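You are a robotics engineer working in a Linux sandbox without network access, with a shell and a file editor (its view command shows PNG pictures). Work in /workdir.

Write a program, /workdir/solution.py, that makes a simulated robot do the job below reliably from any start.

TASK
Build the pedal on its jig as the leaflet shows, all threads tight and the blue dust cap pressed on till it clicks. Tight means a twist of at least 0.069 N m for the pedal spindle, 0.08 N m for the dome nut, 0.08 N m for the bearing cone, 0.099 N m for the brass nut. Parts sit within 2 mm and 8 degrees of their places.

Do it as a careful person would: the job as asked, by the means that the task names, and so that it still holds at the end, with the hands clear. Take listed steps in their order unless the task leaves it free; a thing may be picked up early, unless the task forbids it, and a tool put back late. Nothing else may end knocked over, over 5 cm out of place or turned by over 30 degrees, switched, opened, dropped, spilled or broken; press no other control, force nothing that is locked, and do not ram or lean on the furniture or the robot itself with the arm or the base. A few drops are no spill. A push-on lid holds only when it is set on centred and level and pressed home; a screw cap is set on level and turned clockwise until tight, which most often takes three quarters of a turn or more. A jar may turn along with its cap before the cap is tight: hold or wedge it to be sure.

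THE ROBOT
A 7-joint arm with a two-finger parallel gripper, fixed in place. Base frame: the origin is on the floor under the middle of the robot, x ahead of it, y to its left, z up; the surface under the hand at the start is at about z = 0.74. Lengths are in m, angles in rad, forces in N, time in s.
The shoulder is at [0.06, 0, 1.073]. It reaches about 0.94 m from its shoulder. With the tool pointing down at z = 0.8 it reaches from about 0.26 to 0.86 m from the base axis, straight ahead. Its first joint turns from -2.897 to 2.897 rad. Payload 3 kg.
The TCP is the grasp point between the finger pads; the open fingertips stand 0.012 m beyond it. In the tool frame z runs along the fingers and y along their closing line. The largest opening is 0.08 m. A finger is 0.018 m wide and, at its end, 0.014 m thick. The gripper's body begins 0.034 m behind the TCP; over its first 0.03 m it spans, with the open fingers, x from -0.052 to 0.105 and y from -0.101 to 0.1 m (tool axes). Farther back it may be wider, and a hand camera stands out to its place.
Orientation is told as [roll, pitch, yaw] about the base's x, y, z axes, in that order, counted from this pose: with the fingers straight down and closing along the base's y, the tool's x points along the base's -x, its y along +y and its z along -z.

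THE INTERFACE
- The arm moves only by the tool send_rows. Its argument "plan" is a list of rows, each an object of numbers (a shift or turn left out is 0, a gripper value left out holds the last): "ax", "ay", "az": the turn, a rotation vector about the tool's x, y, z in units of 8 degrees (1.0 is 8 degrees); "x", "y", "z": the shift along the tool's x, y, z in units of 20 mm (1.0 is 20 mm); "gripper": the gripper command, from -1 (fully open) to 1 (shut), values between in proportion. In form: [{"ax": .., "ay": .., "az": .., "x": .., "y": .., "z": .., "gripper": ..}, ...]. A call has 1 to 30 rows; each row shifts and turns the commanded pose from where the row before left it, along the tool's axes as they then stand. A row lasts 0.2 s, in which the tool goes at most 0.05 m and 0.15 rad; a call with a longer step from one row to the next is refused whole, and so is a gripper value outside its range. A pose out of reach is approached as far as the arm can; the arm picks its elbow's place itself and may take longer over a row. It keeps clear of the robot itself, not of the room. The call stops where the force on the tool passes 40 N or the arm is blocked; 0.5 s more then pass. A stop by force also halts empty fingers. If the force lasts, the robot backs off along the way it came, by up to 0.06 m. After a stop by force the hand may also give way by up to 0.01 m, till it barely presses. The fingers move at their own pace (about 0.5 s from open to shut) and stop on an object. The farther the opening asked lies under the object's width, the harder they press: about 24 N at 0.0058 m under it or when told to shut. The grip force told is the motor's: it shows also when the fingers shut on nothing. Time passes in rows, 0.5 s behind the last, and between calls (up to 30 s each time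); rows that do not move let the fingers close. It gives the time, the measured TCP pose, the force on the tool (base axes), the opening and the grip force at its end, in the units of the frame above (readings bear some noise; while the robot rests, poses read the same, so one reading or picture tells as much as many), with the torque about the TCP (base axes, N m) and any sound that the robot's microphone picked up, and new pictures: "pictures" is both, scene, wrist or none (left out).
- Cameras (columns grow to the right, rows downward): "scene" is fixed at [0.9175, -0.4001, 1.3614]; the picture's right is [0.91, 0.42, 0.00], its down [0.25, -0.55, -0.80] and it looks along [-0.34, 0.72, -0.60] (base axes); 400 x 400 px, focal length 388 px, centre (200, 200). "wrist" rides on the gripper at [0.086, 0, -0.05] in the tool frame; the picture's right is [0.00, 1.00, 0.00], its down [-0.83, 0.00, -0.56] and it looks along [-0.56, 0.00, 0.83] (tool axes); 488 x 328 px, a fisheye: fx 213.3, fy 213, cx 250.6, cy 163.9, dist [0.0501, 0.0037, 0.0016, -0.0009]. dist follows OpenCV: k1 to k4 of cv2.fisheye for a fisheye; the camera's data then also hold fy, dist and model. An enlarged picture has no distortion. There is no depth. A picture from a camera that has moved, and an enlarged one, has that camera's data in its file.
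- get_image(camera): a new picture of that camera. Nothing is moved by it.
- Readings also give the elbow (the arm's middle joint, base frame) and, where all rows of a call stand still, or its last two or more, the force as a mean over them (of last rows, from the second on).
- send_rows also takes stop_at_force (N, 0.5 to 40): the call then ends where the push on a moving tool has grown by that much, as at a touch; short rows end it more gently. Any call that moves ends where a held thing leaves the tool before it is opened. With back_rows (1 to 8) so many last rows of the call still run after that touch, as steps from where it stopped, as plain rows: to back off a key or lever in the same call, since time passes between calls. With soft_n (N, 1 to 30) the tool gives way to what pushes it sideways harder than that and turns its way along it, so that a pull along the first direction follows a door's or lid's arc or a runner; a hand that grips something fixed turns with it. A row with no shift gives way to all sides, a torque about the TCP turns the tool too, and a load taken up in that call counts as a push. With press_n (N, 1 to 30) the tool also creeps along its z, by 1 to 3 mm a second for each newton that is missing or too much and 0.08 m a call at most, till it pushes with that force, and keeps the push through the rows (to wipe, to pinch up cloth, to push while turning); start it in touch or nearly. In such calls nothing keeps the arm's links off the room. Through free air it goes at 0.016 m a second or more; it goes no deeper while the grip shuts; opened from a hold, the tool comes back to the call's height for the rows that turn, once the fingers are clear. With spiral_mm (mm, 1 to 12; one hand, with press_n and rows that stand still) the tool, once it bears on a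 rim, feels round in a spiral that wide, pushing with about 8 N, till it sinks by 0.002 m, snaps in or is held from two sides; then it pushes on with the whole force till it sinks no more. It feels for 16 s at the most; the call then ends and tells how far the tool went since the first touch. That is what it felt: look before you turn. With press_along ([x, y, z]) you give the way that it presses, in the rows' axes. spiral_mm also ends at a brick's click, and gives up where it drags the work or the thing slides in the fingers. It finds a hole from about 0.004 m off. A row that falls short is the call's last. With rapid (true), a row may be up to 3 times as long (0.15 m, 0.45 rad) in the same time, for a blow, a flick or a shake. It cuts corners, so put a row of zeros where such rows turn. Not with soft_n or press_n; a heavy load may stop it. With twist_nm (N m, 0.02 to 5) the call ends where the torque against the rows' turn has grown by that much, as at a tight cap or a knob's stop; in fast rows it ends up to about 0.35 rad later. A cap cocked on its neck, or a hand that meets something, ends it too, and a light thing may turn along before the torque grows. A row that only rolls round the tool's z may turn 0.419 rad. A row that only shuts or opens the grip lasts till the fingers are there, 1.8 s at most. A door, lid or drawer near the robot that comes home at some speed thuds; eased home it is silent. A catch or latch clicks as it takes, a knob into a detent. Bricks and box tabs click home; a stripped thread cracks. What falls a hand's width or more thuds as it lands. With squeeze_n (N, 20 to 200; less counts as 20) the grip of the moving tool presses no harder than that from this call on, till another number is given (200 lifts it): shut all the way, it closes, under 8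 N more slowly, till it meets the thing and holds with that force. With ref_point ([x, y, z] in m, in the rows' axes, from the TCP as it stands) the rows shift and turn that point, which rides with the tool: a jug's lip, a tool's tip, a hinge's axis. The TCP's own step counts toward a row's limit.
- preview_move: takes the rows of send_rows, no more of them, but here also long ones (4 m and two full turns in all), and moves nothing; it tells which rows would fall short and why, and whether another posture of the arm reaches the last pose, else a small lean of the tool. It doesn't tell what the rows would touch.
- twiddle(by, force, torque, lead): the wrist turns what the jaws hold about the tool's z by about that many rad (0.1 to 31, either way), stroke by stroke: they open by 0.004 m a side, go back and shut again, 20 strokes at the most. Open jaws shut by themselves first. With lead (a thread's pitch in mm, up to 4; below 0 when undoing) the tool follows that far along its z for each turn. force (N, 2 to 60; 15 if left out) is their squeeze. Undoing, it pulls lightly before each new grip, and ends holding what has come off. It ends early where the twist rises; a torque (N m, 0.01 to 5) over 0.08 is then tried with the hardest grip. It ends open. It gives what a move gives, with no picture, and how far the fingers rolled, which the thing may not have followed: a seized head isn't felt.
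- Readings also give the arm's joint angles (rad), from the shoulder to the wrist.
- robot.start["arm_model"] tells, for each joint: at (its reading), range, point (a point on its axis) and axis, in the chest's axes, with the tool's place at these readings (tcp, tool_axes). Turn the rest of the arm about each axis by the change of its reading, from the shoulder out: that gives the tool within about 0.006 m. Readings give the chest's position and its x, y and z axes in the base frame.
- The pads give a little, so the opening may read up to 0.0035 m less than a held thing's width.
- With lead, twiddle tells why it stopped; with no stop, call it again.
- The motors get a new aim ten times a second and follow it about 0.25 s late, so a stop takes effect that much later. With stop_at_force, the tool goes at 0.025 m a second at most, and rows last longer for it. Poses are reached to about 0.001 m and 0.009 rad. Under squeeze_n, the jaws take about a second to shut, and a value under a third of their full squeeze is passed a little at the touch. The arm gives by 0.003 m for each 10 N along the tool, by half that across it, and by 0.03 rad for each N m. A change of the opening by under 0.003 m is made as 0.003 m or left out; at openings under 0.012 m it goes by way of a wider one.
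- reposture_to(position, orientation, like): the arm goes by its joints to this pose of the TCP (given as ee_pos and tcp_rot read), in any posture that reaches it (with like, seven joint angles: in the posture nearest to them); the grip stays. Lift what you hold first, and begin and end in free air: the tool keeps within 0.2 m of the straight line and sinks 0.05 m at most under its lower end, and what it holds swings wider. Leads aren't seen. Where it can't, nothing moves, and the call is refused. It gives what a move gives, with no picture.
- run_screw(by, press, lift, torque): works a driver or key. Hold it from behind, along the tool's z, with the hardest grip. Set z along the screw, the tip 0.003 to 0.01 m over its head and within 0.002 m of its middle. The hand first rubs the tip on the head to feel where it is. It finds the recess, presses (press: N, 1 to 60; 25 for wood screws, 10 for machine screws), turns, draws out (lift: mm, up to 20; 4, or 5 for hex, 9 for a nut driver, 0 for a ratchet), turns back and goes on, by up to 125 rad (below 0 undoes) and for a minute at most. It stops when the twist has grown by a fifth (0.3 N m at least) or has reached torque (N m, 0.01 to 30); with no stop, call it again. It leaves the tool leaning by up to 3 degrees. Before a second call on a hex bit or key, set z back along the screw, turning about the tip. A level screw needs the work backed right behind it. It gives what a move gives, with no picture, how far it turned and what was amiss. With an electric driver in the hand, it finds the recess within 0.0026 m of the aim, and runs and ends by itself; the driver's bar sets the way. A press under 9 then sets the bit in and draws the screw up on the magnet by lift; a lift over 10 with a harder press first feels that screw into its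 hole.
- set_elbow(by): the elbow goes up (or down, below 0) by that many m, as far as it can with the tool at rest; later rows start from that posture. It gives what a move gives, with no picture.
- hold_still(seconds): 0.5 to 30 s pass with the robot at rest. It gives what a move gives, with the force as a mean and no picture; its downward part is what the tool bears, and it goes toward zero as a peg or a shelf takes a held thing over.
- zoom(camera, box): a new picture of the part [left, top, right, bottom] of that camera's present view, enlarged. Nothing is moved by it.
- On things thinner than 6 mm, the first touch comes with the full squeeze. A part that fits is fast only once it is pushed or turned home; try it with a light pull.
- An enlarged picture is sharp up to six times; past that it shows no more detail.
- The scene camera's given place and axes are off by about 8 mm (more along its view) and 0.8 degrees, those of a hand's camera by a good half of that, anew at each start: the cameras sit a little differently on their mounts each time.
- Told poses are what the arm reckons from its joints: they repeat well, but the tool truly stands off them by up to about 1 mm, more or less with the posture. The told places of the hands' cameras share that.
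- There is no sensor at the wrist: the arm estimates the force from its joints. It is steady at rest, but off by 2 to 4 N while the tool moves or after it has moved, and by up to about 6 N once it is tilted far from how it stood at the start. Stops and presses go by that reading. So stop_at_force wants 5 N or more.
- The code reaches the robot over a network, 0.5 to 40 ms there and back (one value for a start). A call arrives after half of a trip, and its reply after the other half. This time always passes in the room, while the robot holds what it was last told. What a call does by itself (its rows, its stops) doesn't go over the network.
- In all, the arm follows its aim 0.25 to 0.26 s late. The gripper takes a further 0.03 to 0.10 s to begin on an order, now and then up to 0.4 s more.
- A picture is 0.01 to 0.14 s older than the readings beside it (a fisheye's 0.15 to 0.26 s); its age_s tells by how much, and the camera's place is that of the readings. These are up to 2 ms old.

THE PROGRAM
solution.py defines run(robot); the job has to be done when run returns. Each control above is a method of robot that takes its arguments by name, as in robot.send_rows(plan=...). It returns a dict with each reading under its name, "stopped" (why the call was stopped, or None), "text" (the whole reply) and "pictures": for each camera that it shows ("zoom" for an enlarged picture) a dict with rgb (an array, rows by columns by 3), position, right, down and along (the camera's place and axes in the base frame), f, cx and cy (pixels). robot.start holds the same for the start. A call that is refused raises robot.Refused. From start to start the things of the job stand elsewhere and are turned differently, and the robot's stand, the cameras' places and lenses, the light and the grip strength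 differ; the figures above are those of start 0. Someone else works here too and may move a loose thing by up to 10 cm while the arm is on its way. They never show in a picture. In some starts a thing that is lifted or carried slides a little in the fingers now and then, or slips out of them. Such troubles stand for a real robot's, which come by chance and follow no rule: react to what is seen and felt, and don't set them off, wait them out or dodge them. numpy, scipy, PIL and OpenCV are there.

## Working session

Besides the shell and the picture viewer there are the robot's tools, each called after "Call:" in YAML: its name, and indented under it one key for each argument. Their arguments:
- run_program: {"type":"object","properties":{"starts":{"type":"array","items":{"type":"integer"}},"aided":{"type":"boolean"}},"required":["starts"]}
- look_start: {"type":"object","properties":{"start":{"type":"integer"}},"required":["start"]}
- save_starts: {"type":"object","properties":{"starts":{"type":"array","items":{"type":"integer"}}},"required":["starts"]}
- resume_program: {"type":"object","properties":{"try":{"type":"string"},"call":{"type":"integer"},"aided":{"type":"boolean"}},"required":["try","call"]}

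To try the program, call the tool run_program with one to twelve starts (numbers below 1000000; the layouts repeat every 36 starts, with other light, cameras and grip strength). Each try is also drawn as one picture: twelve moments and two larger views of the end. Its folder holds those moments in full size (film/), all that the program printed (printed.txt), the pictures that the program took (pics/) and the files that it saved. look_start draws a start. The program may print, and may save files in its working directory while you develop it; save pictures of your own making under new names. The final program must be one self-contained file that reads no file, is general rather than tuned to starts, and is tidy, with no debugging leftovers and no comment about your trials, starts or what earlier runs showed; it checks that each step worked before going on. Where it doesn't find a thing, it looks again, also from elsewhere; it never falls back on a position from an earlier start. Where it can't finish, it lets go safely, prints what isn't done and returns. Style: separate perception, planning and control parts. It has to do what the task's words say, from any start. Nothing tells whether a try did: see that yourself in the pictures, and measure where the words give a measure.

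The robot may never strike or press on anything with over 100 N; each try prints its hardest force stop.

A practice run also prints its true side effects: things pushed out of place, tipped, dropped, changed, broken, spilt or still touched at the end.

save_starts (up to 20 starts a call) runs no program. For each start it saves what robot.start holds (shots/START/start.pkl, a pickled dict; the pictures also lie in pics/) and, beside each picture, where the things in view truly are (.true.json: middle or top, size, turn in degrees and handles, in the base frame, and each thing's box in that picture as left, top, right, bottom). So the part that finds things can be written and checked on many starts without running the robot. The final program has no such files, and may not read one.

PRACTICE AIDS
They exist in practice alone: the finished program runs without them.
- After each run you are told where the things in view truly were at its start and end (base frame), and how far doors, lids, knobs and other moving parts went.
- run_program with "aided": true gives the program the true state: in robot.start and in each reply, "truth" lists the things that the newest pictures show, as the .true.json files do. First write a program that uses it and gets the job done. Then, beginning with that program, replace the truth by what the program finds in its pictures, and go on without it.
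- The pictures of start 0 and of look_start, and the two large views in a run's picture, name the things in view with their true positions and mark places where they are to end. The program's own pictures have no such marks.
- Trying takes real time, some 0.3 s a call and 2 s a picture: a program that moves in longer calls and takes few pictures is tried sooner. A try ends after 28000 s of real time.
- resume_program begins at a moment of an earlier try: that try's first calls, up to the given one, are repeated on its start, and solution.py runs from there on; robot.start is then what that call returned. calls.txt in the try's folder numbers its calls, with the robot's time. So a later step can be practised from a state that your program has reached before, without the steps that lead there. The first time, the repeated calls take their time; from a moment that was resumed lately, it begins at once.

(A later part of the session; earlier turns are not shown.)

```bash
cd /workdir; cat src/60_arm.py src/62_hand.py
```

```text
# ----------------------------------------------------------------------------------------------
# Control
# ----------------------------------------------------------------------------------------------

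class Trouble(Exception):
    """A step did not go as planned."""


class Arm:
    """Moves the tool to poses of the calibrated frame and keeps the latest readings."""

    def __init__(self, robot):
        self.robot = robot
        self.kinematics = Kinematics(robot.start)
        self.calibration = Calibration(self.kinematics)
        self.sounds = []
        self._read(robot.start)
        self._aim = self._told

    def _read(self, reply):
        self.joints = np.array(reply['joint angles'], float)
        self.opening, self.squeeze = reply['opening'], reply['gripper_force']
        self.sounds += [line for line in reply.get('text', '').splitlines() if line.startswith('heard')]
        self._told = Pose(reply['ee_pos'], Rotation.from_euler('xyz', reply['tcp_rot']).as_matrix() @ DOWN)
        self._error = self.calibration.arm(self.joints)
        self.pose = self._error @ self._told
        self._settled = False
        return reply

    @staticmethod
    def _halt(reply):
        """Why a move has to end: the robot has stopped it, or the arm has touched something."""
        return reply['stopped'] or next((line for line in reply['text'].splitlines() if 'leant on' in line), None)

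    def sighted(self, tool):
        """Takes the tool's pose from the camera's, which is read more finely."""
        self.pose = tool

    @property
    def aim(self):
        return self._error @ self._aim

    def settle(self):
        if not self._settled:
            self.wait(0.5)

    def wait(self, seconds):
        self._read(self.robot.hold_still(seconds=seconds))
        self._settled = True

    def _rows(self, poses):
        rows, last = [], self._aim
        for pose in poses:
            pose = self._error.inv() @ pose
            step = last.inv() @ pose
            values = np.r_[step.p / 0.02, rotvec(step.R) / (8 * DEG)]
            rows.append({k: float(v) for k, v in zip(('x', 'y', 'z', 'ax', 'ay', 'az'), values)})
            last = pose
        return rows, last

    def run(self, poses, openings=(), **options):
        """Passes through the poses; gives the reason if the robot stopped on the way.

        `openings` holds pairs of a pose's number and the opening that the jaws get there.
        """
        for first in range(0, len(poses), 30):
            rows, last = self._rows(poses[first:first + 30])
            for number, opening in openings:
                if 0 <= number - first < 30:
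                    rows[number - first]['gripper'] = float(np.clip(1 - opening / 0.04, -1, 1))
            before = self._aim
            reply = self._read(self.robot.send_rows(plan=rows, **options))
            stopped, self._aim = self._halt(reply), last
            if stopped and "row's line" in stopped:
                way = unit(last.p - before.p)
                self._aim = Pose(last.p + way * ((self._told.p - last.p) @ way), last.R)
            elif stopped:
                self._aim = self._told
            slack = 1 if np.linalg.norm(reply['contact_force']) < 6 else 4
            if np.dot(self._aim.gap(self._told), (1 / (3 * MM), 1 / (2 * DEG))) > slack:
                self._aim = self._told
            if stopped:
                return stopped
        return None

    def move(self, target, step=0.035, turn=0.13, **options):
        return self.run(between(self.aim, target, step, turn), **options)

    def shift(self, by, step=0.01, **options):
        return self.move(self.aim.shifted(by), step, **options)

    def grip(self, opening, **options):
        self.run([self.aim], [(0, opening)], **options)
        self._settled = True

    def align(self, target, point, fine=False):
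        """Moves to the target and corrects the aim until a point of the tool is plumb with its place there.

        The arm moves in whole millimetres; `fine` lets a slight tilt take a point under the TCP the last of the way.
        """
        stopped = self.move(target, 0.01)
        for _ in range(6 if fine else 2):
            self.settle()
            point_now = self.pose(point)
            error, lever = (target(point) - point_now) * [1, 1, 0], self.pose.p[2] - point_now[2]
            tilting = fine and lever > 0.025 and np.linalg.norm(error) < 0.9 * MM
            if stopped or np.linalg.norm(error) < (0.3 if tilting else 0.6) * MM:
                break
            stopped = self.move(self.aim.turned(np.cross(error, Z) / lever)) if tilting else self.shift(error)
        return stopped

    def reposture(self, goal):
        """Turns the joints evenly to a posture, in stages short enough to keep the tool near its course."""
        start = self.joints
        for share in steps(np.abs(goal - start)[:6].max(), 1.3)[1:]:
            joints = start + share * (goal - start)
            told = self.kinematics.chain(joints)[2]
            angles = Rotation.from_matrix(told.R @ DOWN).as_euler('xyz')
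            try:
                reply = self._read(self.robot.reposture_to(position=told.p.tolist(), orientation=angles.tolist(),
                                                           like=joints.tolist()))
            except self.robot.Refused:
                return self._retrace(goal)
            stopped = self._halt(reply)
            self._aim = self._told if stopped else told
            if stopped:
                return stopped
        return None

    def _retrace(self, goal):
        """Leads the tool along the way that it would take if the joints turned evenly to a posture."""
        change, path = goal - self.joints, [self.aim]
        for share in steps(np.abs(change).max(), 0.1)[1:]:
            path += between(path[-1], self.kinematics.chain(self.joints + share * change)[2], 0.035, 0.13)
        return self.run(path[1:])

    def twiddle(self, **options):
        """Gives whether the twist reached the torque asked for."""
        reply = self._read(self.robot.twiddle(**options))
        self._aim = self._told
        return 'rose to the torque' in reply['text']



class Hand:
    """Travels over the bench, takes parts and lets them go."""

    def __init__(self, arm, planner):
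        self.arm, self.planner, self.world = arm, planner, planner.world
        self.part = self.grip = None    # what it holds, and how
        self.peg = None                 # the pose in which that stood on its peg, if it did

    def holds(self, part, width):
        """Whether the jaws are closed on a part of about that width. A soft one may hardly press back."""
        pressing = self.arm.squeeze > 1 or part.kind.soft
        return pressing and max(width - 5.5 * MM, MM) < self.arm.opening < width + 2.2 * MM

    def check(self, stopped=None, may_touch=False):
        """Raises Trouble if the part is gone from the jaws or a move was cut short."""
        if self.part and ('left the tool' in (stopped or '') or not self.holds(self.part, self.grip.width)):
            name, self.part = self.part.name, None
            raise Trouble(f'the {name} slipped out of the jaws')
        if stopped and not may_touch:
            raise Trouble(stopped)

    def travel(self, goal, joints, opening=None):
        """Goes to a pose over everything in the way. The planner is told of a goal that was not reached."""
        stopped = self._travel(goal, joints, opening)
        if not stopped and np.dot(self.arm.pose.gap(goal), (1 / (8 * MM), 1 / (5 * DEG))) > 1:
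            stopped = 'the arm fell short'
        self.check(stopped, may_touch=True)
        if stopped:
            self.planner.failures.append(goal)
            self.arm.shift(0.02 * Z)
            raise Trouble(stopped)

    def _travel(self, goal, joints, opening):
        """The jaws get their new opening at the top of the way. Gives the reason if the way was cut short."""
        arm, space = self.arm, self.planner.space()
        load = self.part and (self.part.shape, self.grip.hold)
        changes = opening is not None and abs(opening - arm.opening) > 2 * MM
        openings = np.linspace(arm.opening, opening, 3) if changes else [arm.opening]
        up, across, down = space.route(arm.aim, arm.joints, goal, joints, openings, load)
        postures = arm.kinematics.follow(arm.joints, up + across + down)
        if not postures or np.abs(postures[-1] - joints).max() > 0.6 or not all(map(space.arm_fits, postures[1::2])):
            swing = space.swing(arm.aim, arm.joints, goal, joints, openings, load)
            if swing is None:
                return 'there is no way for the arm'
            up, postures, down = swing
            stopped = arm.run(up[1:]) or next(filter(None, map(arm.reposture, postures)), None)
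            if stopped:
                return stopped
            up, across, down = [], between(arm.aim, down[0], 0.03, 0.13), down[1:-2] + slowly(down[-3:])
        pause = (up + across or [arm.aim])[-1:] * (4 - len(across) if changes else 0)
        return arm.run(up + across + pause + down, [(len(up), opening)] if changes else [])

    def hover(self, stop, opening=None):
        self.travel(stop.tool.shifted(stop.rise * Z), stop.joints, opening)

    def lower(self, z, force, step=5 * MM):
        """Goes straight down until the TCP is at that height or meets that force; gives how far it is short."""
        start, drop = self.arm.aim, self.arm.pose.p[2] - z
        near, end = (start.shifted(-depth * Z) for depth in (max(drop - 4 * MM, 0), drop))
        path = between(start, near, step, 1) + between(near, end, 1.5 * MM, 1)
        self.check(self.arm.run(path, stop_at_force=force), may_touch=True)
        return self.arm.pose.p[2] - z

    def rise(self, z):
        self.check(self.arm.shift((z - self.arm.pose.p[2]) * Z, 8 * MM))

    def take(self, part, grip, top):
        """From above a part, goes down, grips it and lifts it back to the height `top`."""
        arm, tool = self.arm, part.pose @ grip.hold.inv()
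        self.check(arm.align(tool.shifted((top - tool.p[2]) * Z), grip.hold(grip.contact)))
        if self.lower(tool.p[2], 12) < 2.5 * MM:
            arm.settle()
            before, opening = arm.pose.inv() @ part.pose, arm.opening
            arm.grip(grip.width - 4 * MM if part.kind.soft else 0, squeeze_n=part.kind.squeeze)
            if self.holds(part, grip.width):
                R = turn_onto(before.R @ grip.hold.R[1], Y) @ before.R
                hold = Pose(before(grip.contact) * [1, 0, 1] - R @ grip.contact, R)
                self.peg = part.pose if self.world.on_peg(part, 4 * MM) else None
                self.part, self.grip, part.pose = part, Grip(hold, grip.contact, grip.width), None
                return self.rise(top)
            arm.grip(opening)
        self.planner.failures.append(tool)
        self.rise(top)
        raise Trouble(f'the jaws missed the {part.name}')

    def bring(self, goal, height, force, leeway=2.5 * MM):
        """Lines the held part up at a height over a pose and lowers it there; gives whether it got there."""
        tool = goal @ self.grip.hold.inv()
        self.check(self.arm.align(tool.shifted(height * Z), self.grip.hold.p, self.part.kind.keyed))
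        return self.lower(tool.p[2], force, 3 * MM) < leeway

    def release(self, opening):
        part, self.part = self.part, None
        part.pose = self.arm.pose @ self.grip.hold
        self.arm.grip(opening)

    def stroke(self, drop, opening):
        """Grips what is between the jaws, turns it clockwise while sinking a little, lets go and turns back."""
        start, shares = self.arm.aim, np.arange(1, 6) / 5
        forth = [start @ Pose(share * drop * Z, rot(share * SWEEP * Z)) for share in shares]
        back = [start @ Pose(drop * Z, rot((1 - share) * SWEEP * Z)) for share in shares]
        self.check(self.arm.run([start] + forth + forth[-1:] * 2 + back, [(0, 0), (7, opening)], squeeze_n=20))
```

```bash
cd /workdir; cat src/64_scout.py
```

```text
# Places of the camera and middles of its pictures for an overview (jig's frame), a second choice after the first.
OVERVIEWS = ([((0.22, -0.18), 0.12, 0.62), ((-0.02, -0.18), -0.02, 0.76), ((-0.26, -0.18), -0.2, 0.62)],
             [((0.32, 0.03), 0.18, 0.62), ((0.05, 0.02), 0, 0.9), ((-0.32, 0.03), -0.3, 0.62)])
# Heading (from the jig's y axis), lean, distance and height of the camera for each calibration view.
JIG_VIEWS = ((0, 20, 0.19, 0.19), (55, 0, 0.1, 0.2), (105, 0, 0.1, 0.19), (0, 0, 0.09, 0.19), (-55, 0, 0.1, 0.2),
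             (-105, 0, 0.1, 0.19))


def eyes(views):
    return [view.pose.p for view in views]


class Scout:
    """Moves the camera about and keeps the picture of the world up to date."""

    def __init__(self, robot, hand):
        self.robot, self.hand = robot, hand
        self.arm, self.planner, self.world = hand.arm, hand.planner, hand.world
        self.eye = Eye(robot, self.arm)
        self.overviews = 0
        self.missing = []       # the parts that the last survey did not find

    def stand(self, eye, yaw, lean=0.0):
        """Takes the camera to a point or near it, if it can."""
        station = self.planner.station(self.planner.space(), eye, yaw, lean)
        if station:
            self.hand.travel(*station, 0.08)
        return bool(station)

    def picture(self, points, margin=6 * MM):
        view = self.eye.close(points, margin)
        if view is None:
            raise Trouble('the camera cannot see the place')
        return view

    def sightings(self):
        """Places where the jig seems to be: in the scene picture, then in pictures from around the robot."""
        level = self.world.level
        yield spot_jig(View(self.robot.get_image(camera='scene')['pictures']['scene']), level)
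        for bearing in heading(self.robot.start['ee_pos']) + np.array([0, -35, 35]) * DEG:
            if self.stand(0.45 * along(bearing) + (level + 0.42) * Z, bearing):
                yield spot_jig(self.eye.wide(), level)

    def find_jig(self):
        for fit, point in self.sightings():
            bearing = heading(point)
            if fit > 0.25 and self.stand(point - 0.15 * along(bearing) + 0.38 * Z, bearing):
                view = self.eye.panorama(upright(point, bearing), (0.28, 0.28))
                score, pose = search(JIG, [view], [Pose(point, R) for R in attitudes(JIG)], 0.045, level=True)
                if score > LIKELY:
                    self.world.jig.pose = pose
                    return
        raise Trouble('the jig was not found')

    def overview(self, stations):
        """Pictures of the whole bench, each time from slightly different places."""
        jig, views, aside = self.world.jig.pose, [], min(self.overviews, 1) * 0.05 * along(2.4 * self.overviews)
        self.overviews += 1
        for place, middle, width in stations:
            if self.stand(jig([*place, 0.39]) + aside, jig.yaw + math.pi / 2):
                views.append(self.eye.panorama(jig @ Pose([middle, 0.06, 0]), (width, 0.62)))
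        return views

    def calibrate(self):
        """Looks at the jig from several sides and at the fingers, and solves for the camera and the arm."""
        arm, jig, jig_views, finger_views = self.arm, self.world.jig, [], []
        for opening, sides in ((0.02, [0]), (0.05, [1, -1]), (0.08, [1, -1])):
            arm.grip(opening)
            finger_views += [self.picture(arm.pose(side * (opening / 2 + 0.006) * Y), 0.022) for side in sides]
        for extra in (0, 25):
            for turn, lean, distance, height in JIG_VIEWS:
                yaw = jig.pose.yaw + (90 + turn + extra) * DEG
                if self.stand(jig.pose.p - distance * along(yaw) + height * Z, yaw, lean * DEG):
                    jig_views.append(self.picture(jig.pose(JIG.shape.hull), 12 * MM))
            jig.pose = arm.calibration.solve(jig.pose, jig_views, finger_views)
            if len(jig_views) > 3 and edge_support(JIG.shape, jig.pose, jig_views)[0] > 0.55:
                self.world.level = jig.pose.p[2]
                return
        raise Trouble('the camera could not be calibrated')

    def first_survey(self):
        """Finds the jig and what stands around it, calibrates, and then finds the parts."""
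        world, views = self.world, []
        self.find_jig()
        for stations in OVERVIEWS:
            views += self.overview(stations)
            if find_fixtures(world, views):
                break
        else:
            raise Trouble('the boards and the leaflet were not found')
        for part in world.parts:
            part.pose = world.peg(part)
        self.calibrate()
        for view in views:
            self.arm.calibration.apply(view)
        self.survey(views)

    def survey(self, views=None):
        """Finds the boards and the loose parts anew, from a second side if any is missing."""
        world = self.world
        views = views or self.overview(OVERVIEWS[0])
        for part in filter(world.on_peg, world.loose()):
            part.pose = None
        find_fixtures(world, views)
        find_parts(world, views, world.loose())
        missing = [part for part in world.loose() if part.pose is None]
        if missing:
            find_parts(world, views + self.overview(OVERVIEWS[1]), missing, FAINT)
        self.missing = [part for part in missing if part.pose is None]

    def account(self):
        """Surveys the bench if a part has gone astray since the last survey."""
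        if any(part.pose is None and part not in self.missing for part in self.world.loose()):
            self.survey()

    def visit(self, points, other_eyes=(), margin=12 * MM):
        """A near picture of some points from a good side."""
        viewpoint = self.planner.viewpoint(self.planner.space(), points, self.arm.joints, other_eyes)
        if viewpoint is None:
            raise Trouble('there is no place to look from')
        self.hand.travel(*viewpoint, 0.08)
        return self.picture(points, margin)

    def look_at(self, part):
        """Takes a part's pose anew from near views, and gives those."""
        views, hints, doubts, points = [], [], 0, part.pose(part.shape.sample)
        enough = SURE if self.world.letdowns(part, part.pose) else CLEAR
        while len(views) < 3:
            views.append(self.visit(points, eyes(views), (12 + 10 * doubts) * MM))
            score, pose, flat = examine(self.world, part, views, hints, doubts)
            hints.append(pose)
            doubtful = score < enough or np.linalg.norm(pose(part.shape.centre) - part.centre) > (8 + 7 * doubts) * MM
            if score > enough and len(views) == 3 or not doubtful and (flat or len(views) > 1):
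                part.pose = pose
                return views
            doubts += doubtful
        self.world.mirages.append((part.kind, part.centre))
        part.pose = None
        raise Trouble(f'the {part.name} was not found')

    def confirm(self, part, views):
        """From above a part, refines its pose with one more view."""
        view = self.picture(part.pose(part.shape.hull))
        for fit in (functools.partial(polish, pose=part.pose), examine):
            score, pose, _ = fit(self.world, part, views=views + [view])
            alone, count = likeness(part.kind, pose, [view], self.world.bodies([part]))
            if score > LIKELY and (count <= 30 or alone > 0.7 * LIKELY):
                break
        else:
            raise Trouble(f'the {part.name} has moved')
        part.pose, planned = part.kind.nearest_twin(pose, part.pose), part.pose
        if not alike(part.kind, pose, planned, 0.2):
            raise Trouble(f'the {part.name} lies otherwise than it seemed')

    def review_hold(self, views=()):
        """Measures how the part sits in the jaws; gives whether that has changed much."""
        hand, shape, grip = self.hand, self.hand.part.shape, self.hand.grip
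        self.arm.settle()
        view = self.picture((self.arm.pose @ grip.hold)(shape.hull), 6 * MM + 0.3 * shape.radius)
        hold = measure_hold(hand.part.kind, grip, [view, *views], self.world.bodies())
        hand.grip = Grip(hold, hold.inv()(grip.hold(grip.contact)), grip.width)
        shift = np.linalg.norm(hold(grip.contact) - grip.hold(grip.contact))
        return shift > 1.5 * MM or hold.gap(grip.hold)[1] > 3 * DEG

    def review_entry(self, step, entered=False):
        """Looks at the mouth of a mate and, unless that hides its foot, at the held part.

        Gives whether the part has slid in the jaws, how well the mouth shows, and the step's entry pose.
        """
        hand, world, mate = self.hand, self.world, self.world.mate(step)
        self.arm.settle()
        mouth, corners = world.seat(step, step.entry).p, mate.pose(mate.shape.hull)
        rim = corners[corners[:, 2] > corners[:, 2].max() - 5 * MM] if step.rocks else []
        view = self.picture([mouth - 0.012 * Z, mouth + HOVER * MM * Z, *rim], 0.012)
        slid = not entered and self.review_hold([view])
        others = world.bodies([mate]) + [(hand.part.shape, view.tool @ hand.grip.hold)]
        return slid, *measure_seat(world, step, [view], others)

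    def locate(self, part, step, views, expected):
        """The likeness and pose of a part on the line of its seat, once that line has been checked."""
        world = self.world
        if step.x:
            others = world.bodies([world.mate(step), part]) + [(part.shape, world.seat(step, expected))]
            world.move_mate(step, measure_seat(world, step, views, others)[1])
        return find_in_line(world, part, step, views, expected)

    def inspect(self, part, step, expected):
        """Finds a part on the line of its seat, from two sides or, if in doubt, from three."""
        world = self.world
        heights = (step.seat, expected + 6 if part.pose else step.entry)
        points = np.vstack([world.seat(step, height)(part.shape.sample) for height in heights])
        views = [self.visit(points)]
        for _ in range(2):
            views.append(self.visit(points, eyes(views)))
            score, pose = self.locate(part, step, views, expected)
            if score > SURE and abs(world.height(pose) - expected) < 1.2:
                break
        part.pose = pose if score > (LIKELY if step.x else SURE) else None
```

```bash
cd /workdir; cat src/66_build.py src/16_steps.py
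```

```text
# Shifts (mm, ahead of the camera and to its left) with which a part is tried on its mate.
TRIES = ((0, 0), (0, 0), (1, 0), (-1, 0), (0, 1), (0, -1), (2, 0), (-2, 0))
SEATED = 1.5    # mm above its seat up to which a part counts as home
PROBE = 3.5     # mm by which a part that could tip the pedal is put in before another look


class Builder:
    """Works through the steps of the leaflet."""

    def __init__(self, robot):
        self.refused = robot.Refused
        self.world, self.arm = World(), Arm(robot)
        self.planner = Planner(self.world, self.arm.kinematics)
        self.hand = Hand(self.arm, self.planner)
        self.scout = Scout(robot, self.hand)

    def build(self):
        self.persist(self.scout.first_survey, 2)
        with contextlib.suppress(Trouble, self.refused):
            self.persist(self.prepare, 8)
        for step in STEPS:
            self.persist(functools.partial(self.perform, step), 8)

    def persist(self, task, attempts):
        """Tries a task until it goes through, freeing the hand after each failure."""
        for attempt in range(attempts):
            try:
                if attempt or self.hand.part:
                    self.free_hand()
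                return task()
            except (Trouble, self.refused):
                if attempt == attempts - 1:
                    raise

    def free_hand(self):
        """Puts down what the hand carries, or lets go of what it was turning."""
        if self.hand.part:
            self.set_down()
        else:
            self.arm.grip(min(self.arm.opening + 4 * MM, 0.08))

    def prepare(self):
        """Moves the parts that would be hard to take, or in the way, once the pedal grows."""
        self.scout.account()
        for _ in range(3):
            if not [part for part in self.planner.awkward() if self.clear_away(part)]:
                return

    def find(self, part):
        """Near views of a part. If its place is unknown, it is sought all over the bench and last at its peg."""
        if part.pose is None:
            self.scout.survey()
        part.pose = part.pose or self.world.peg(part)
        return self.scout.look_at(part)

    def clear_away(self, part):
        """Brings a part to a roomy spot and turns it as upright as can be; gives whether it could be moved."""
        moves = 0
        for _ in range(6):
            views = self.find(part)
            if moves and part.uprightness(part.pose) > 0.9:
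                break
            plan = self.planner.transfer(part)
            if plan is None:
                other = self.planner.obstacle(part)
                if not (self.clear_away(other) if other else self.sweep(part)):
                    break
            elif moves and part.uprightness(plan.place.tool @ plan.grip.hold) < part.uprightness(part.pose) + 0.3:
                break
            else:
                self.take(part, plan, views)
                self.set_down(plan.place)
                moves += 1
        return moves > 0

    def take(self, part, plan, views):
        stop, part.pose = plan.pick, plan.pose
        eye = (stop.tool.shifted(stop.rise * Z) @ CAMERA_MOUNT).p
        if all(unit(eye - part.centre) @ unit(view.pose.p - part.centre) > 0.9 for view in views):
            views = views + [self.scout.visit(part.pose(part.shape.core[:20]), [eye])]
        self.hand.hover(stop, stop.opening)
        self.scout.confirm(part, views)
        self.hand.take(part, plan.grip, stop.tool.p[2] + stop.rise)

    def set_down(self, stop=None):
        """Leaves the held part at the stop; failing that, on its peg or on a bare spot."""
        hand, part = self.hand, self.hand.part
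        for attempt in range(6):
            stop = stop or self.planner.refuge(part, hand.grip, hand.peg if attempt < 4 else None)
            if stop is None:
                break
            goal, top = stop.tool @ hand.grip.hold, stop.tool.p[2] + stop.rise
            hand.hover(stop)
            leeway = max(2.5 * MM, 0.15 * (part.shape.high - part.shape.low)[2])
            if not self.scout.review_hold() and (hand.bring(goal, stop.rise, 8, leeway) or attempt == 5):
                hand.release(stop.opening)
                part.pose = self.world.settled(part, part.pose) or part.pose
                return hand.rise(max(top, part.pose(part.shape.hull)[:, 2].max() + 0.022))
            hand.rise(top)
            stop = None
        raise Trouble(f'there is no place to put the {part.name} down')

    def sweep(self, part):
        """Pushes a small part out of a corner with a reflector, and puts that back; gives whether there was a way."""
        arm, hand = self.arm, self.hand
        paddle = next((p for p in self.world.loose() if p.name == 'reflector' and self.world.on_peg(p)), None)
        if paddle is None or part.shape.radius > 0.016 or self.planner.transfer(part, self.world.loose()):
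            return False
        views = self.find(paddle)
        plan = self.planner.sweep(part, paddle)
        if plan is None:
            return False
        self.take(paddle, plan, views)
        stop = plan.place
        hand.hover(stop)
        self.planner.failures.append(stop.tool)
        if not self.scout.review_hold() and hand.bring(stop.tool @ plan.grip.hold, stop.rise, 7):
            push, start = stop.onward[-1].p - stop.tool.p, arm.pose.p
            hand.check(arm.shift(push, 4 * MM, stop_at_force=7), may_touch=True)
            part.pose = part.pose.shifted(arm.pose.p - start - BLADE_GAP * unit(push))
            part.pose = self.world.settled(part, part.pose) or part.pose
            hand.check(arm.shift(-BLADE_GAP * unit(push)))
        hand.rise(stop.tool.p[2] + stop.rise)
        self.set_down()
        return True

    def perform(self, step):
        world, part = self.world, self.world.part_for(step)
        if part.pose is None:
            self.scout.inspect(part, step, step.seat)
        self.scout.account()
        if not world.in_line(part, step, step.release + 1 if step.thread or step.snaps else step.seat + SEATED):
            self.place(part, *self.fetch(part, step))
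        if step.thread:
            self.screw(part, step)
        if step.snaps:
            self.press(part, step)
        if not world.in_line(part, step, step.seat + SEATED):
            raise Trouble(f'the {part.name} is not in its seat')
        world.built.append(part)

    def fetch(self, part, step):
        """Takes a part in a grip that suits its step. Gives the way of doing the step and the plan for it."""
        planner, limit = self.planner, EASY
        for attempt in range(4):
            views = self.find(part)
            plan = step.better and planner.fitting(part, step.better)
            way, plan = (step.better, plan) if plan else (step, planner.fitting(part, step, limit))
            other = None if plan else planner.obstacle(part, step)
            if plan is None and other is None and self.world.on_peg(part):
                plan = planner.fitting(part, step)
            if plan is None and not self.clear_away(other or part):
                plan = planner.fitting(part, step, UTMOST)
            if plan:
                self.take(part, plan, views)
                return way, plan
            limit = UTMOST if attempt > 1 or part.kind.slender else HARD if attempt or not other else EASY
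        raise Trouble(f'there is no way to take the {part.name}')

    def place(self, part, step, plan):
        """Puts the held part onto its mate, gives it the first turn if it has a thread, and lets go."""
        arm, hand, world, thread = self.arm, self.hand, self.world, step.thread
        stop = self.insert(part, step, plan.place, plan.grip)
        stopped = None
        if thread:
            axis, start, sinking = (arm.aim @ hand.grip.hold).p, arm.aim, -thread.pitch / 3 * MM * Z
            turns = [start.turned(-s * SWEEP * Z, axis).shifted(s * sinking) for s in steps(SWEEP, 0.13)]
            stopped = arm.run(turns[1:], squeeze_n=20)
        hand.release(stop.opening)
        expected = thread.bites - thread.pitch / 3 if thread else world.height(part.pose) if step.snaps else step.seat
        part.pose = world.seat(step, expected)
        hand.rise(stop.tool.p[2] + min(stop.rise, 0.04))
        self.scout.inspect(part, step, expected)
        if stopped or not world.in_line(part, step, step.release + 1):
            raise Trouble(f'the {part.name} did not go on')

    def insert(self, part, step, stop, grip):
        """Lines the held part up over its mate and lowers it as far as the stop; gives the stop that it used."""
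        hand, world = self.hand, self.world
        depth, tries = world.seat(step, step.entry).inv() @ stop.tool @ grip.hold, list(TRIES)
        for _ in range(len(TRIES) + 4):
            hand.hover(stop)
            slid, shown, entry = self.scout.review_entry(step)
            world.move_mate(step, entry)
            if slid:
                stop = self.planner.install(self.planner.space(), part, hand.grip, step)
                if stop is None:
                    break
                depth = world.seat(step, step.entry).inv() @ stop.tool @ hand.grip.hold
                continue
            yaw, (ahead, left) = facing(self.arm.pose), tries.pop(0)
            shift = (ahead * along(yaw) + left * along(yaw + math.pi / 2)) * (0.6 if step.deepest else 1) * MM
            if self.slide_on(step, (entry @ depth).shifted(shift), shown):
                return stop
            hand.rise(stop.tool.p[2] + stop.rise)
            if not tries:
                break
        raise Trouble(f'the {part.name} does not go onto its place')

    def slide_on(self, step, target, shown):
        """Takes the held part from just over its mate straight down to the target; gives whether it went on."""
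        arm, hand, world, hold = self.arm, self.hand, self.world, self.hand.grip.hold
        tool, sunk = target @ hold.inv(), (step.entry - world.height(target)) * MM
        hand.check(arm.align(tool.shifted((sunk + 3 * MM) * Z), hold.p, fine=bool(step.deepest)))
        if step.lean and hand.lower(tool.p[2] + 8 * MM, 13) < 2 * MM:
            foot = world.jig.pose.p - target.p
            hand.check(arm.align(tool.shifted([*foot[:2], 8 * MM]), hold.p))
        if step.deepest and (hand.lower(tool.p[2] + sunk - PROBE * MM, 8) > 1.2 * MM or self.tipped(step, shown)):
            return False
        if step.thread:
            hand.lower(tool.p[2] - 2.5 * MM, 7, 2 * MM)
        else:
            hand.lower(tool.p[2] + (0 if step.lean else 0.5) * MM, 13, 2.5 * MM)
        return world.height(arm.pose @ hold) < step.release + 1

    def tipped(self, step, shown):
        """Whether the held part has pushed its mate over instead of going in."""
        _, still_shown, entry = self.scout.review_entry(step, entered=True)
        return still_shown < 0.7 * shown or entry.gap(self.world.seat(step, step.entry))[0] > 2.5 * MM

    def screw(self, part, step):
        """Runs a part down its thread in quick strokes, and tightens it with strokes that feel the twist."""
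        arm, hand, world, thread = self.arm, self.hand, self.world, step.thread
        stop = self.planner.screwing(self.planner.space([part]), step)
        if stop is None:
            raise Trouble(f'there is no room to turn the {part.name}')
        height, advance = world.height(part.pose), thread.pitch / 3

        def start():
            return stop.tool.shifted((thread.level(height) - thread.level(step.seat)) * MM * Z)

        above = Pose(part.pose(part.shape.high[2] * Z) + (TIPS + 6 * MM) * Z, stop.tool.R)
        hand.travel(above, stop.joints, stop.opening)
        hand.check(arm.align(above, TIPS * Z))
        stop.tool = Pose([*arm.aim.p[:2], stop.tool.p[2]], stop.tool.R)
        if hand.lower(start().p[2], 10) > 2.5 * MM:
            raise Trouble(f'the fingers do not pass the {part.name}')
        while (strokes := min(9, int((height - step.seat - 0.9) / advance))) > 0:
            before = height
            for _ in range(strokes):
                hand.stroke((thread.level(height) - thread.level(height - advance)) * MM, stop.opening)
                height -= advance
            view = self.scout.picture(part.pose(part.shape.hull), 0.012)
            score, part.pose = self.scout.locate(part, step, [view], height)
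            if score < LIKELY or strokes > 3 and world.height(part.pose) > (before + height) / 2 + 0.3:
                hand.rise(above.p[2])
                self.scout.inspect(part, step, height)
                if part.pose and world.height(part.pose) > thread.bites:
                    self.place(part, *self.fetch(part, step))
                raise Trouble(f'the {part.name} does not run down its thread')
            height = min(world.height(part.pose), before - advance)
            hand.check(arm.move(start()))
        for _ in range(14):
            if arm.twiddle(by=SWEEP, lead=thread.pitch, torque=thread.torque, force=15):
                hand.rise(above.p[2])
                return self.scout.inspect(part, step, step.seat)
            height = max(height - advance, step.seat)
            hand.check(arm.move(start(), turn=0.14, openings=[(0, stop.opening)]))
        hand.rise(above.p[2])
        raise Trouble(f'the {part.name} does not get tight')

    def press(self, part, step):
        """Presses a part home with the shut fingertips."""
        arm, hand = self.arm, self.hand
        stop = self.planner.pressing(self.planner.space([part]), step)
        if stop is None:
            raise Trouble(f'there is no room to press the {part.name}')
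        hand.hover(stop, 0)
        hand.check(arm.align(stop.tool.shifted(stop.rise * Z), TIPS * Z))
        for force in (28, 36):
            if not self.snapped():
                hand.lower(stop.tool.p[2] - 0.014, force, 1.5 * MM)
                hand.rise(stop.tool.p[2] + stop.rise)
        self.scout.inspect(part, step, step.seat)
        if not self.snapped():
            raise Trouble(f'the {part.name} did not click')

    def snapped(self):
        return any('snap' in sound or 'click' in sound for sound in self.arm.sounds)

    def withdraw(self):
        """Ends with the hand empty, open and well above the bench."""
        hand = self.hand
        with contextlib.suppress(Trouble, self.refused):
            self.persist(self.free_hand, 3)
        if hand.part:
            with contextlib.suppress(Trouble):
                hand.lower(self.world.level, 6, 2.5 * MM)
                hand.release(hand.grip.width + 6 * MM)
        hand.rise(max(self.arm.pose.p[2], self.world.level + 0.26))


def run(robot):
    builder = Builder(robot)
    for task in (builder.build, builder.withdraw):
        try:
            task()
        except (Trouble, robot.Refused) as trouble:
            print(f'Stopped: {trouble}.')
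    left = [step.part for step in STEPS[len(builder.world.built):]]
    print(f'Not done: {", ".join(left)}.' if left else 'The pedal is built.')


@dataclass(frozen=True)
class Thread:
    """How a part is screwed on. Heights are in mm."""

    pitch: float
    torque: float       # well above the least that counts as tight (N m)
    bites: float        # height of its foot above the bench where the thread begins to hold it up
    grip: float         # height of the TCP above its foot while it is turned
    lowest: float = 0   # height above the bench under which the turning fingers would meet other parts

    def level(self, foot):
        """The TCP's height for turning the part with its foot at that height."""
        return max(foot + self.grip, self.lowest)


@dataclass(frozen=True)
class Step:
    """A step of the leaflet. Heights are those of the part's foot above the bench, in mm."""

    part: str
    mate: int           # the step whose part it goes onto; None for the jig
    x: float            # its place along the mate's x axis
    turn: float         # degrees between its x axis and the mate's
    entry: float        # where it meets the mate
    release: float      # from where down it may be let go
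    seat: float
    thread: Thread = None
    snaps: bool = False
    deepest: float = None   # for a part that would tip the pedal if it were pushed in farther
    swivel: float = 0       # degrees by which its mate can turn on its own seat
    sway: float = 1         # how far the mate's mouth is apt to lie off its place along the mate's x axis
    lean: float = 0         # of the hand, in degrees, so that it passes the spindle
    better: 'Step' = None   # another way to do the step, taken where there is room for it

    @property
    def rocks(self):
        """Whether the mate belongs to the pedal's body, which has play on the spindle."""
        return self.mate not in (None, 0)


DOME_THREAD = Thread(1.0, 0.13, 145.5, 13.5, 156.5)
STEPS = (
    Step('spindle', None, 0, 0, 46.3, 43, 34.4, Thread(1.2, 0.12, 41.2, 100)),
    Step('seal', 0, 0, 0, 163.3, 135, 55.7, better=Step('seal', 0, 0, 0, 163.3, 58, 55.7, lean=60)),
    Step('cage', 0, 0, 0, 163.3, 135, 61.1),
    Step('rod plate', 0, 0, 0, 159, 64, 60.3),
    Step('barrel', 0, 0, 0, 163.3, 110, 67.4),
    Step('block', 3, 30, 0, 146.1, 108, 67.2, sway=0.15),
    Step('block', 3, -30, 180, 146.1, 108, 67.2, sway=0.15),
    Step('reflector', 5, 13.35, 0, 137, 130, 77, deepest=128, swivel=8),
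    Step('reflector', 6, 13.35, 0, 137, 130, 77, deepest=128, swivel=8),
    Step('cup plate', 0, 0, 0, 163.3, 139.5, 137),
    Step('dome nut', 9, 30, 0, 146.1, 147.2, 139.3, DOME_THREAD),
    Step('dome nut', 9, -30, 0, 146.1, 147.2, 139.3, DOME_THREAD),
    Step('cage', 0, 0, 0, 163.3, 153, 140.2),
    Step('cone', 0, 0, 0, 163.3, 157, 142.6, Thread(1.0, 0.13, 149.5, 18.5)),
    Step('washer', 0, 0, 0, 163.3, 160, 154.5),
    Step('brass nut', 0, 0, 0, 163.3, 163.8, 156.4, Thread(1.0, 0.16, 162.4, 14.5)),
    Step('cap', 0, 0, 0, 163.3, 147, 139.5, snaps=True),
)
SWEEP = 110 * DEG   # of one stroke on a thread, centred where the jaws close across the pedal
```

```bash
cd /workdir/dev; cat ed.py mk.sh; cat trace.py; cat r1.py; cat v1.py; cat d1.py
```

```text
def sub(f,a,b):
    f='/workdir/'+(f if '/' in f else 'src/'+f+'.py'); s=open(f).read(); assert s.count(a)==1,(f,a,s.count(a)); open(f,'w').write(s.replace(a,b))
def swap(f,start,end,new):
    f='/workdir/'+(f if '/' in f else 'src/'+f+'.py'); s=open(f).read(); assert s.count(start)==1,(f,start,s.count(start)); a=s.index(start); b=s.index(end,a+1) if end else len(s); open(f,'w').write(s[:a]+new+s[b:])
#!/bin/bash
# usage: mk.sh 'python line' -> dev solution.py (src + tracing)
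cd /workdir
( cat src/*.py; echo; echo "import os,pickle,time,json"; echo "np.set_printoptions(precision=3,suppress=True,linewidth=200)"; sed -n '4,6p' dev/x.py; echo 'N=[0]; T0=time.time(); cv2.setNumThreads(1)'; cat dev/trace.py; echo "$1" ) > solution.py
python3 -m py_compile solution.py && python3 -m pyflakes solution.py 2>/dev/null | head
# dev tracing by monkeypatch: log.txt, overlays o*.jpg, cases.pkl, state snapshots
def jf(w,p): 
    if p is None: return 'None'
    q=w.jig.pose.inv()@p if w.jig.pose else p
    return '(%.1f %.1f %.1f y%.1f t%.1f)'%(*(q.p*1e3),q.yaw/DEG,q.tilt/DEG)
ST={'calls':0,'t':0,'b':None}
def tlog(*a): log('%4d %3d'%(ST['t'],ST['calls']),*a)
def jpg(ims,tag):
    N[0]+=1; ims=[cv2.resize(i,(int(400*i.shape[1]/i.shape[0]),400),interpolation=cv2.INTER_AREA) for i in ims]
    cv2.imwrite('o%03d_%s.jpg'%(N[0],tag.replace(' ','_')),np.hstack(ims)[...,::-1],[1,85]); return N[0]
def ov(view,shape,pose,others=()):
    im=view.rgb.copy(); P,_=visible_contour(view,shape,pose,others)
    for u,v in view.project(pose(P)): cv2.circle(im,(int(round((u-.5)*16)),int(round((v-.5)*16))),10,(0,255,0),-1,cv2.LINE_AA,4)
    return im
def pk(x):
    if isinstance(x,Pose): return ('P',x.p,x.R)
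    if isinstance(x,View): return ('V',{k:pk(v) for k,v in x.__dict__.items() if k not in('tone','colours','busy','hand','rgb')},cv2.imencode('.jpg',x.rgb,[1,97])[1])
    if isinstance(x,list): return [pk(v) for v in x]
    return x
def wstate(w): return dict(level=w.level,table=w.table,poses=[pk(t.pose) for t in [w.jig,w.leaflet]+w.boards+w.parts],built=[w.parts.index(p) for p in w.built],cal=ST['b'].arm.calibration.values)
def case(kind,n,**kw):
    with open('cases.pkl','ab') as f: pickle.dump(dict(kind=kind,n=n,world=wstate(ST['b'].world),**{k:pk(v) for k,v in kw.items()}),f)
def wrapf(owner,name):
    def deco(f):
        old=owner[name] if isinstance(owner,dict) else getattr(owner,name)
        new=lambda *a,**k:f(old,*a,**k)
        if isinstance(owner,dict): owner[name]=new
        else: setattr(owner,name,new)
    return deco
G=globals()
STD=('time','ee_pos','tcp_rot','contact_force','ft_torque','opening','gripper_force','joint angles','elbow','chest position','chest axes',"joints allow a turn about the tool's z of",'stops so far','mean force')
class Spy:
    def __init__(s,r): s.r=r; s.start=r.start; s.Refused=r.Refused
    def __getattr__(s,n):
        def f(**k):
            ST['calls']+=1
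            try: r=getattr(s.r,n)(**k)
            except s.Refused as e: tlog('REFUSED',n,e); raise
            ST['t']=r.get('time',ST['t'])
            if n in('send_rows','twiddle','reposture_to'):
                x=[l[:110] for l in r['text'].split('\n') if l.split(':')[0] not in STD and l and not l.startswith('mean force') and (not l.startswith('rows') or 'short' in l)]; ST['F']=r['contact_force']
                if r['stopped'] or n=='twiddle' or any('heard' in l or 'short' in l for l in x): tlog('  *',n,'z%.1f'%((r['ee_pos'][2]-0.74)*1e3),'F',r['contact_force'],'o%.1f'%(r['opening']*1e3),' | '.join(x).replace('the force on the tool changed by as much as was asked; the commanded pose now lies on the ro','TOUCH')[:200])
            return r
        return f
@wrapf(Trouble,'__init__')
def _(old,s,*a): old(s,*a); tlog('TROUBLE',*a,'o%.1f F%.1f'%(ST['b'].arm.opening*1e3,ST['b'].arm.squeeze))
@wrapf(G,'examine')
def _(old,w,part,views,*a):
    p0=part.pose; t=time.process_time(); r=old(w,part,views,*a); n=jpg([ov(v,part.shape,r[1],w.bodies([part])) for v in views],'look_'+part.name)
    case('examine',n,part=w.parts.index(part),views=views,out=r[1])
    tlog(' look #%d'%n,part.name,'s%.2f'%r[0],'flat' if r[2] else 'FREE',jf(w,r[1]),'moved %.1f'%(np.linalg.norm(r[1](part.shape.centre)-part.centre)*1e3),'%.1fs'%(time.process_time()-t)); return r
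@wrapf(Scout,'confirm')
def _(old,s,part,views):
    p0=part.pose; oldp=G['polish']; got=[]
    G['polish']=lambda w,part,pose,views:got.append((views,oldp(w,part,pose,views))) or got[-1][1]
    try: return old(s,part,views)
    finally:
        G['polish']=oldp; w=s.world
        if got:
            vs,r=max(got,key=lambda g:g[1][0]); n=jpg([ov(vs[-1],part.shape,r[1],w.bodies([part]))],'conf_'+part.name); case('confirm',n,part=w.parts.index(part),views=vs,before=p0,out=r[1])
            tlog(' conf #%d'%n,'s%.2f'%r[0],'alone %.2f/%d'%likeness(part.kind,r[1],vs[-1:],w.bodies([part])),'flat' if r[2] else 'FREE',jf(w,r[1]),'d',np.round((r[1](part.shape.centre)-p0(part.shape.centre))*1e3,1))
@wrapf(G,'measure_hold')
def _(old,kind,grip,views,others):
    hold,contact=grip.hold,grip.contact; h=old(kind,grip,views,others); T=views[0].tool; w=ST['b'].world; n=jpg([ov(v,kind.shape,T@h,others) for v in views],'hold_'+ST['b'].hand.part.name)
    case('hold',n,part=w.parts.index(ST['b'].hand.part),step=len(w.built),views=views,hold=hold,contact=contact,width=grip.width,out=h)
    tlog(' hold #%d'%n,'s%.2f'%edge_support(kind.shape,T@h,views,others)[0],'d',np.round((h(contact)-hold(contact))*1e3,2),np.round(rotvec(h.R@hold.R.T)/DEG,1),'o%.1f'%(views[0].opening*1e3)); return h
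@wrapf(G,'measure_seat')
def _(old,w,step,views,others):
    R_=old(w,step,views,others); r=R_[1]; s=w.seat(step,step.entry); m=w.mate(step); p=r@s.inv()@m.pose
    n=jpg([ov(v,m.shape,p,others) for v in views],'seat_'+step.part) if ST['b'].hand.part else 0
    tlog(' seat #%d'%n,'s%.2f'%R_[0],jf(w,r),'was',jf(w,s)); return R_
@wrapf(G,'find_in_line')
def _(old,w,part,step,views,expected):
    t=time.process_time(); r=old(w,part,step,views,expected); n=jpg([ov(v,part.shape,r[1],w.bodies([part])) for v in views],'line_'+part.name)
    case('line',n,part=w.parts.index(part),step=len(w.built),views=views,expected=expected,out=r[1])
    tlog(' line #%d'%n,part.name,'s%.2f'%r[0],jf(w,r[1]),'exp %.1f'%expected,'%.1fs'%(time.process_time()-t)); return r
def pdesc(w,p):
    if p is None: return 'NONE'
    g=p.grip; f=lambda t:'f%d l%d'%(wrap(facing(t)-w.jig.pose.yaw)/DEG,np.sign(-t.R[2,0])*round(lean_of(t)/DEG))
    return 'c%.1f w%.0f pad%s pick %s o%.0f > %s z%.0f o%.0f'%(p.cost,g.width*1e3,np.round(g.hold(g.contact)[::2]*1e3).astype(int),f(p.pick.tool),p.pick.opening*1e3,f(p.place.tool),w.height(p.place.tool@g.hold),p.place.opening*1e3)
for _n in('fitting','transfer','sweep'):
    @wrapf(Planner,_n)
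    def _(old,s,part,*a,_n=_n,**k):
        t=time.process_time(); r=old(s,part,*a,**k)
        if s is ST['b'].planner: tlog(' plan',_n,part.name,pdesc(s.world,r),'%.1fs'%(time.process_time()-t))
        return r
@wrapf(Planner,'awkward')
def _(old,s): r=old(s); tlog('awkward',[p.name for p in r]); return r
@wrapf(Arm,'align')
def _(old,s,T,pt,*a,**k):
    c=ST['calls']; r=old(s,T,pt,*a,**k); tlog(' align',ST['calls']-c,np.round((s.pose(pt)-T(pt))*1e3,1),'%.1fdeg'%(s.pose.gap(T)[1]/DEG)); return r
@wrapf(Hand,'take')
def _(old,s,part,grip,top):
    old(s,part,grip,top); tlog(' took o%.1f/%.1f F%.0f'%(s.arm.opening*1e3,grip.width*1e3,s.arm.squeeze),'off',np.round((s.grip.hold(grip.contact)-grip.hold(grip.contact))*1e3,1))
@wrapf(Hand,'lower')
def _(old,s,z,*a):
    r=old(s,z,*a)
    if r>1.2*MM: tlog(' lower short %.1f'%(r*1e3),ST['F'],np.round(s.arm.joints,2))
    return r
@wrapf(Hand,'release')
def _(old,s,o): tlog(' release',jf(s.world,s.arm.pose@s.grip.hold)); old(s,o)
@wrapf(G,'find_parts')
def _(old,w,views,parts,*a):
    t=time.process_time(); parts=list(parts); old(w,views,parts,*a)
    ims=[]
    for v in views:
        im=v.rgb
        for th in w.known(): 
            v2=copy.copy(v); v2.rgb=im; im=ov(v2,th.shape,th.pose)
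        ims.append(im)
    N[0]+=1; cv2.imwrite('o%03d_survey.jpg'%N[0],np.hstack([cv2.resize(i,(i.shape[1]*800//i.shape[0],800),interpolation=cv2.INTER_AREA) for i in ims])[...,::-1]); case('survey',N[0],views=views)
    tlog('survey #%d'%N[0],'%.1fs'%(time.process_time()-t),'; '.join('%s %s'%(p.name,jf(w,p.pose)) for p in parts if not w.on_peg(p)))
@wrapf(Calibration,'solve')
def _(old,s,jig,a,b): r=old(s,jig,a,b); tlog('cal',len(a),'s%.2f'%edge_support(JIG.shape,r,a)[0],fmt(r),np.round(s.values*1e3,1)); return r
@wrapf(Builder,'perform')
def _(old,s,step):
    k=STEPS.index(step)
    if k>=LAST: raise SystemExit
    if not os.path.exists('s%d.pkl'%k): pickle.dump(dict(calls=ST['calls'],world=wstate(s.world),start={k:v for k,v in ST['start'].items() if k in('arm_model','pictures')}),open('s%d.pkl'%k,'wb'))
    tlog('== STEP',k,step.part,'real %d cpu %d'%(time.time()-T0,time.process_time())); return old(s,step)
@wrapf(Builder,'__init__')
def _(old,s,r): ST['b']=s; old(s,r)
def unpk(x):
    if isinstance(x,tuple) and len(x)==3 and isinstance(x[0],str) and x[0]=='P': return Pose(x[1],x[2])
    if isinstance(x,tuple) and len(x)==3 and isinstance(x[0],str) and x[0]=='V':
        v=View.__new__(View); v.__dict__.update({k:unpk(y) for k,y in x[1].items()}); v.rgb=cv2.imdecode(x[2],1)
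        back=v.pose.inv()@v.tool; v.hand=[(PALM,back)]+[(FINGERS[s],back@Pose(s*v.opening/2*Y)) for s in FINGERS]; return v
    if isinstance(x,list): return [unpk(y) for y in x]
    return x
def restore(w,d):
    w.level,w.table=d['level'],d['table']
    for t,p in zip([w.jig,w.leaflet]+w.boards+w.parts,d['poses']): t.pose=unpk(p)
    w.built=[w.parts[i] for i in d['built']]; return w
LAST=99; RESUME=None
@wrapf(G,'run')
def _(old,robot):
    if RESUME:
        d=pickle.load(open(RESUME,'rb')); ST['calls']=d['calls']
        for k,v in d['start'].items(): robot.start[k]=v
        def build(s):
            restore(s.world,d['world']); s.arm.calibration.values=d['world']['cal']; s.arm._read(robot.start)
            for step in STEPS[len(s.world.built):]: s.persist(functools.partial(s.perform,step),8)
        Builder.build=build
    ST['start']=robot.start
    try: old(Spy(robot))
    except SystemExit: pass
    except Exception:
        import traceback; log(traceback.format_exc()); print('CRASH')
    import resource; tlog('END real %d cpu %d rss %d'%(time.time()-T0,time.process_time(),resource.getrusage(0).ru_maxrss/1000))
from c import *
import sys,os
def getplanner(run,k):
    d=pickle.load(open(f'/workdir/runs/{run}/s{k}.pkl','rb')); w=restore(World(),d['world'])
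    st=pickle.load(open('/workdir/shots/0/start.pkl','rb')); st=dict(st); st['arm_model']=d['start']['arm_model']
    return w,Planner(w,Kinematics(st))
def desc(w,p):
    if p is None: return 'NONE'
    g=p.grip; f=lambda t:'f%d l%d'%(wrap(facing(t)-w.jig.pose.yaw)/DEG,np.sign(-t.R[2,0])*round(lean_of(t)/DEG))
    return 'c%.1f (g%.1f p%.1f s%.1f) w%.0f pad%s pick %s o%.0f > %s z%.1f t%.0f o%.0f'%(p.cost,g.cost,p.pick.cost,p.place.cost,g.width*1e3,np.round(g.hold(g.contact)[::2]*1e3,1),f(p.pick.tool),p.pick.opening*1e3,f(p.place.tool),w.height(p.place.tool@g.hold),(p.place.tool@g.hold).tilt/DEG,p.place.opening*1e3)
if __name__=='__main__':
  for run,k in (('033_start88',0),('033_start88',11),('033_start112',11),('033_start115',11),('033_start112',10),('033_start115',10)):
    if not os.path.exists(f'/workdir/runs/{run}/s{k}.pkl'): continue
    w,pl=getplanner(run,k)
    for p in w.loose():
        if p.name=='dome nut' and p.pose is not None and p.pose.tilt>1:
            t=time.time(); print(run,k,jf(w,p.pose),desc(w,pl.transfer(p)),'%.1fs'%(time.time()-t))
# travel planner test: random pairs of stops
from r1 import *
np.set_printoptions(precision=2,suppress=True,linewidth=200)
rng=np.random.default_rng(0)
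for run in sys.argv[1:]:
    w,pl=getplanner(run,0); K=pl.kinematics; goals=[]
    for c in cases(run):
        for v in c['views']:
            if c['kind']!='survey' and rng.random()<.25: goals.append((v.tool,K.posture(v.tool)))
    sp=pl.space(); part=w.part_for(STEPS[5])
    for s in pl.spots(part,sp)[:3]:
        for yaw in range(0,360,60):
            for lean in (-55,45):
                t=Pose(s+0.09*Z,tool_axes(yaw*DEG,lean*DEG)); goals.append((t,K.posture(t)))
    for sts in OVERVIEWS:
        for place,_,_ in sts:
            s=pl.station(sp,w.jig.pose([*place,.39]),w.jig.pose.yaw+math.pi/2)
            if s: goals.append(s)
            else: print('no station',place)
    goals=[(t,q) for t,q in goals if q is not None and sp.arm_fits(q) and sp.hand_fits(t,.04)]
    n=[0]*4; t0=time.time()
    for _ in range(70):
        (a,qa),(b,qb)=(goals[i] for i in rng.choice(len(goals),2,replace=False))
        up,ac,dn=sp.route(a,qa,b,qb,[.04],None); ps=K.follow(qa,up+ac+dn)
        if ps and np.abs(ps[-1]-qb).max()<=.6 and all(map(sp.arm_fits,ps[1::2])): n[0]+=1; continue
        s=sp.swing(a,qa,b,qb,[.04],None); n[3 if s is None else 1 if len(s[1])==1 else 2]+=1
        if s is None: print('  none',jf(w,a),qa,sp.traps(a,qa),jf(w,b),qb,sp.traps(b,qb))
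    print(run,len(goals),'rows/direct/via/none',n,'%.0fs'%(time.time()-t0))
# dropped parts: can they be fetched?
from r1 import *
rng=np.random.default_rng(1)
run=sys.argv[1]; names=sys.argv[2:]
seen=set()
for k,st in enumerate(STEPS):
    if st.part in seen or (names and st.part.replace(' ','_') not in names): continue
    seen.add(st.part)
    for up in (Z,*KINDS[st.part].rests):
      for rep in range(2):
        w,pl=getplanner(run,k); part=w.part_for(st); part.pose=None
        s=pl.spots(part,pl.space())[rep]
        P=Pose(s,rot(rng.uniform(0,6.3)*Z)@turn_onto(up,Z)); P=P.shifted((s-P(part.shape.centre))*[1,1,0]); part.pose=P.shifted((w.level-P(part.shape.hull)[:,2].min())*Z)
        out=[]; t=time.time()
        for n in range(4):
            p=(st.better and pl.fitting(part,st.better)) or pl.fitting(part,st,EASY)
            if p: out.append('fit '+desc(w,p)); break
            q=pl.transfer(part)
            if q is None or (n and part.uprightness(q.place.tool@q.grip.hold)<part.uprightness(part.pose)+.3):
                out.append('utmost '+desc(w,pl.fitting(part,st,UTMOST))); break
            out.append('T c%.0f t%.0f'%(q.cost,(q.place.tool@q.grip.hold).tilt/DEG)); part.pose=w.settled(part,q.place.tool@q.grip.hold)
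        print(st.part,np.round(up,1),' ; '.join(out),'%.0fs'%(time.time()-t),flush=True)
        if len(out)==1 and out[0].startswith('fit'): break
```

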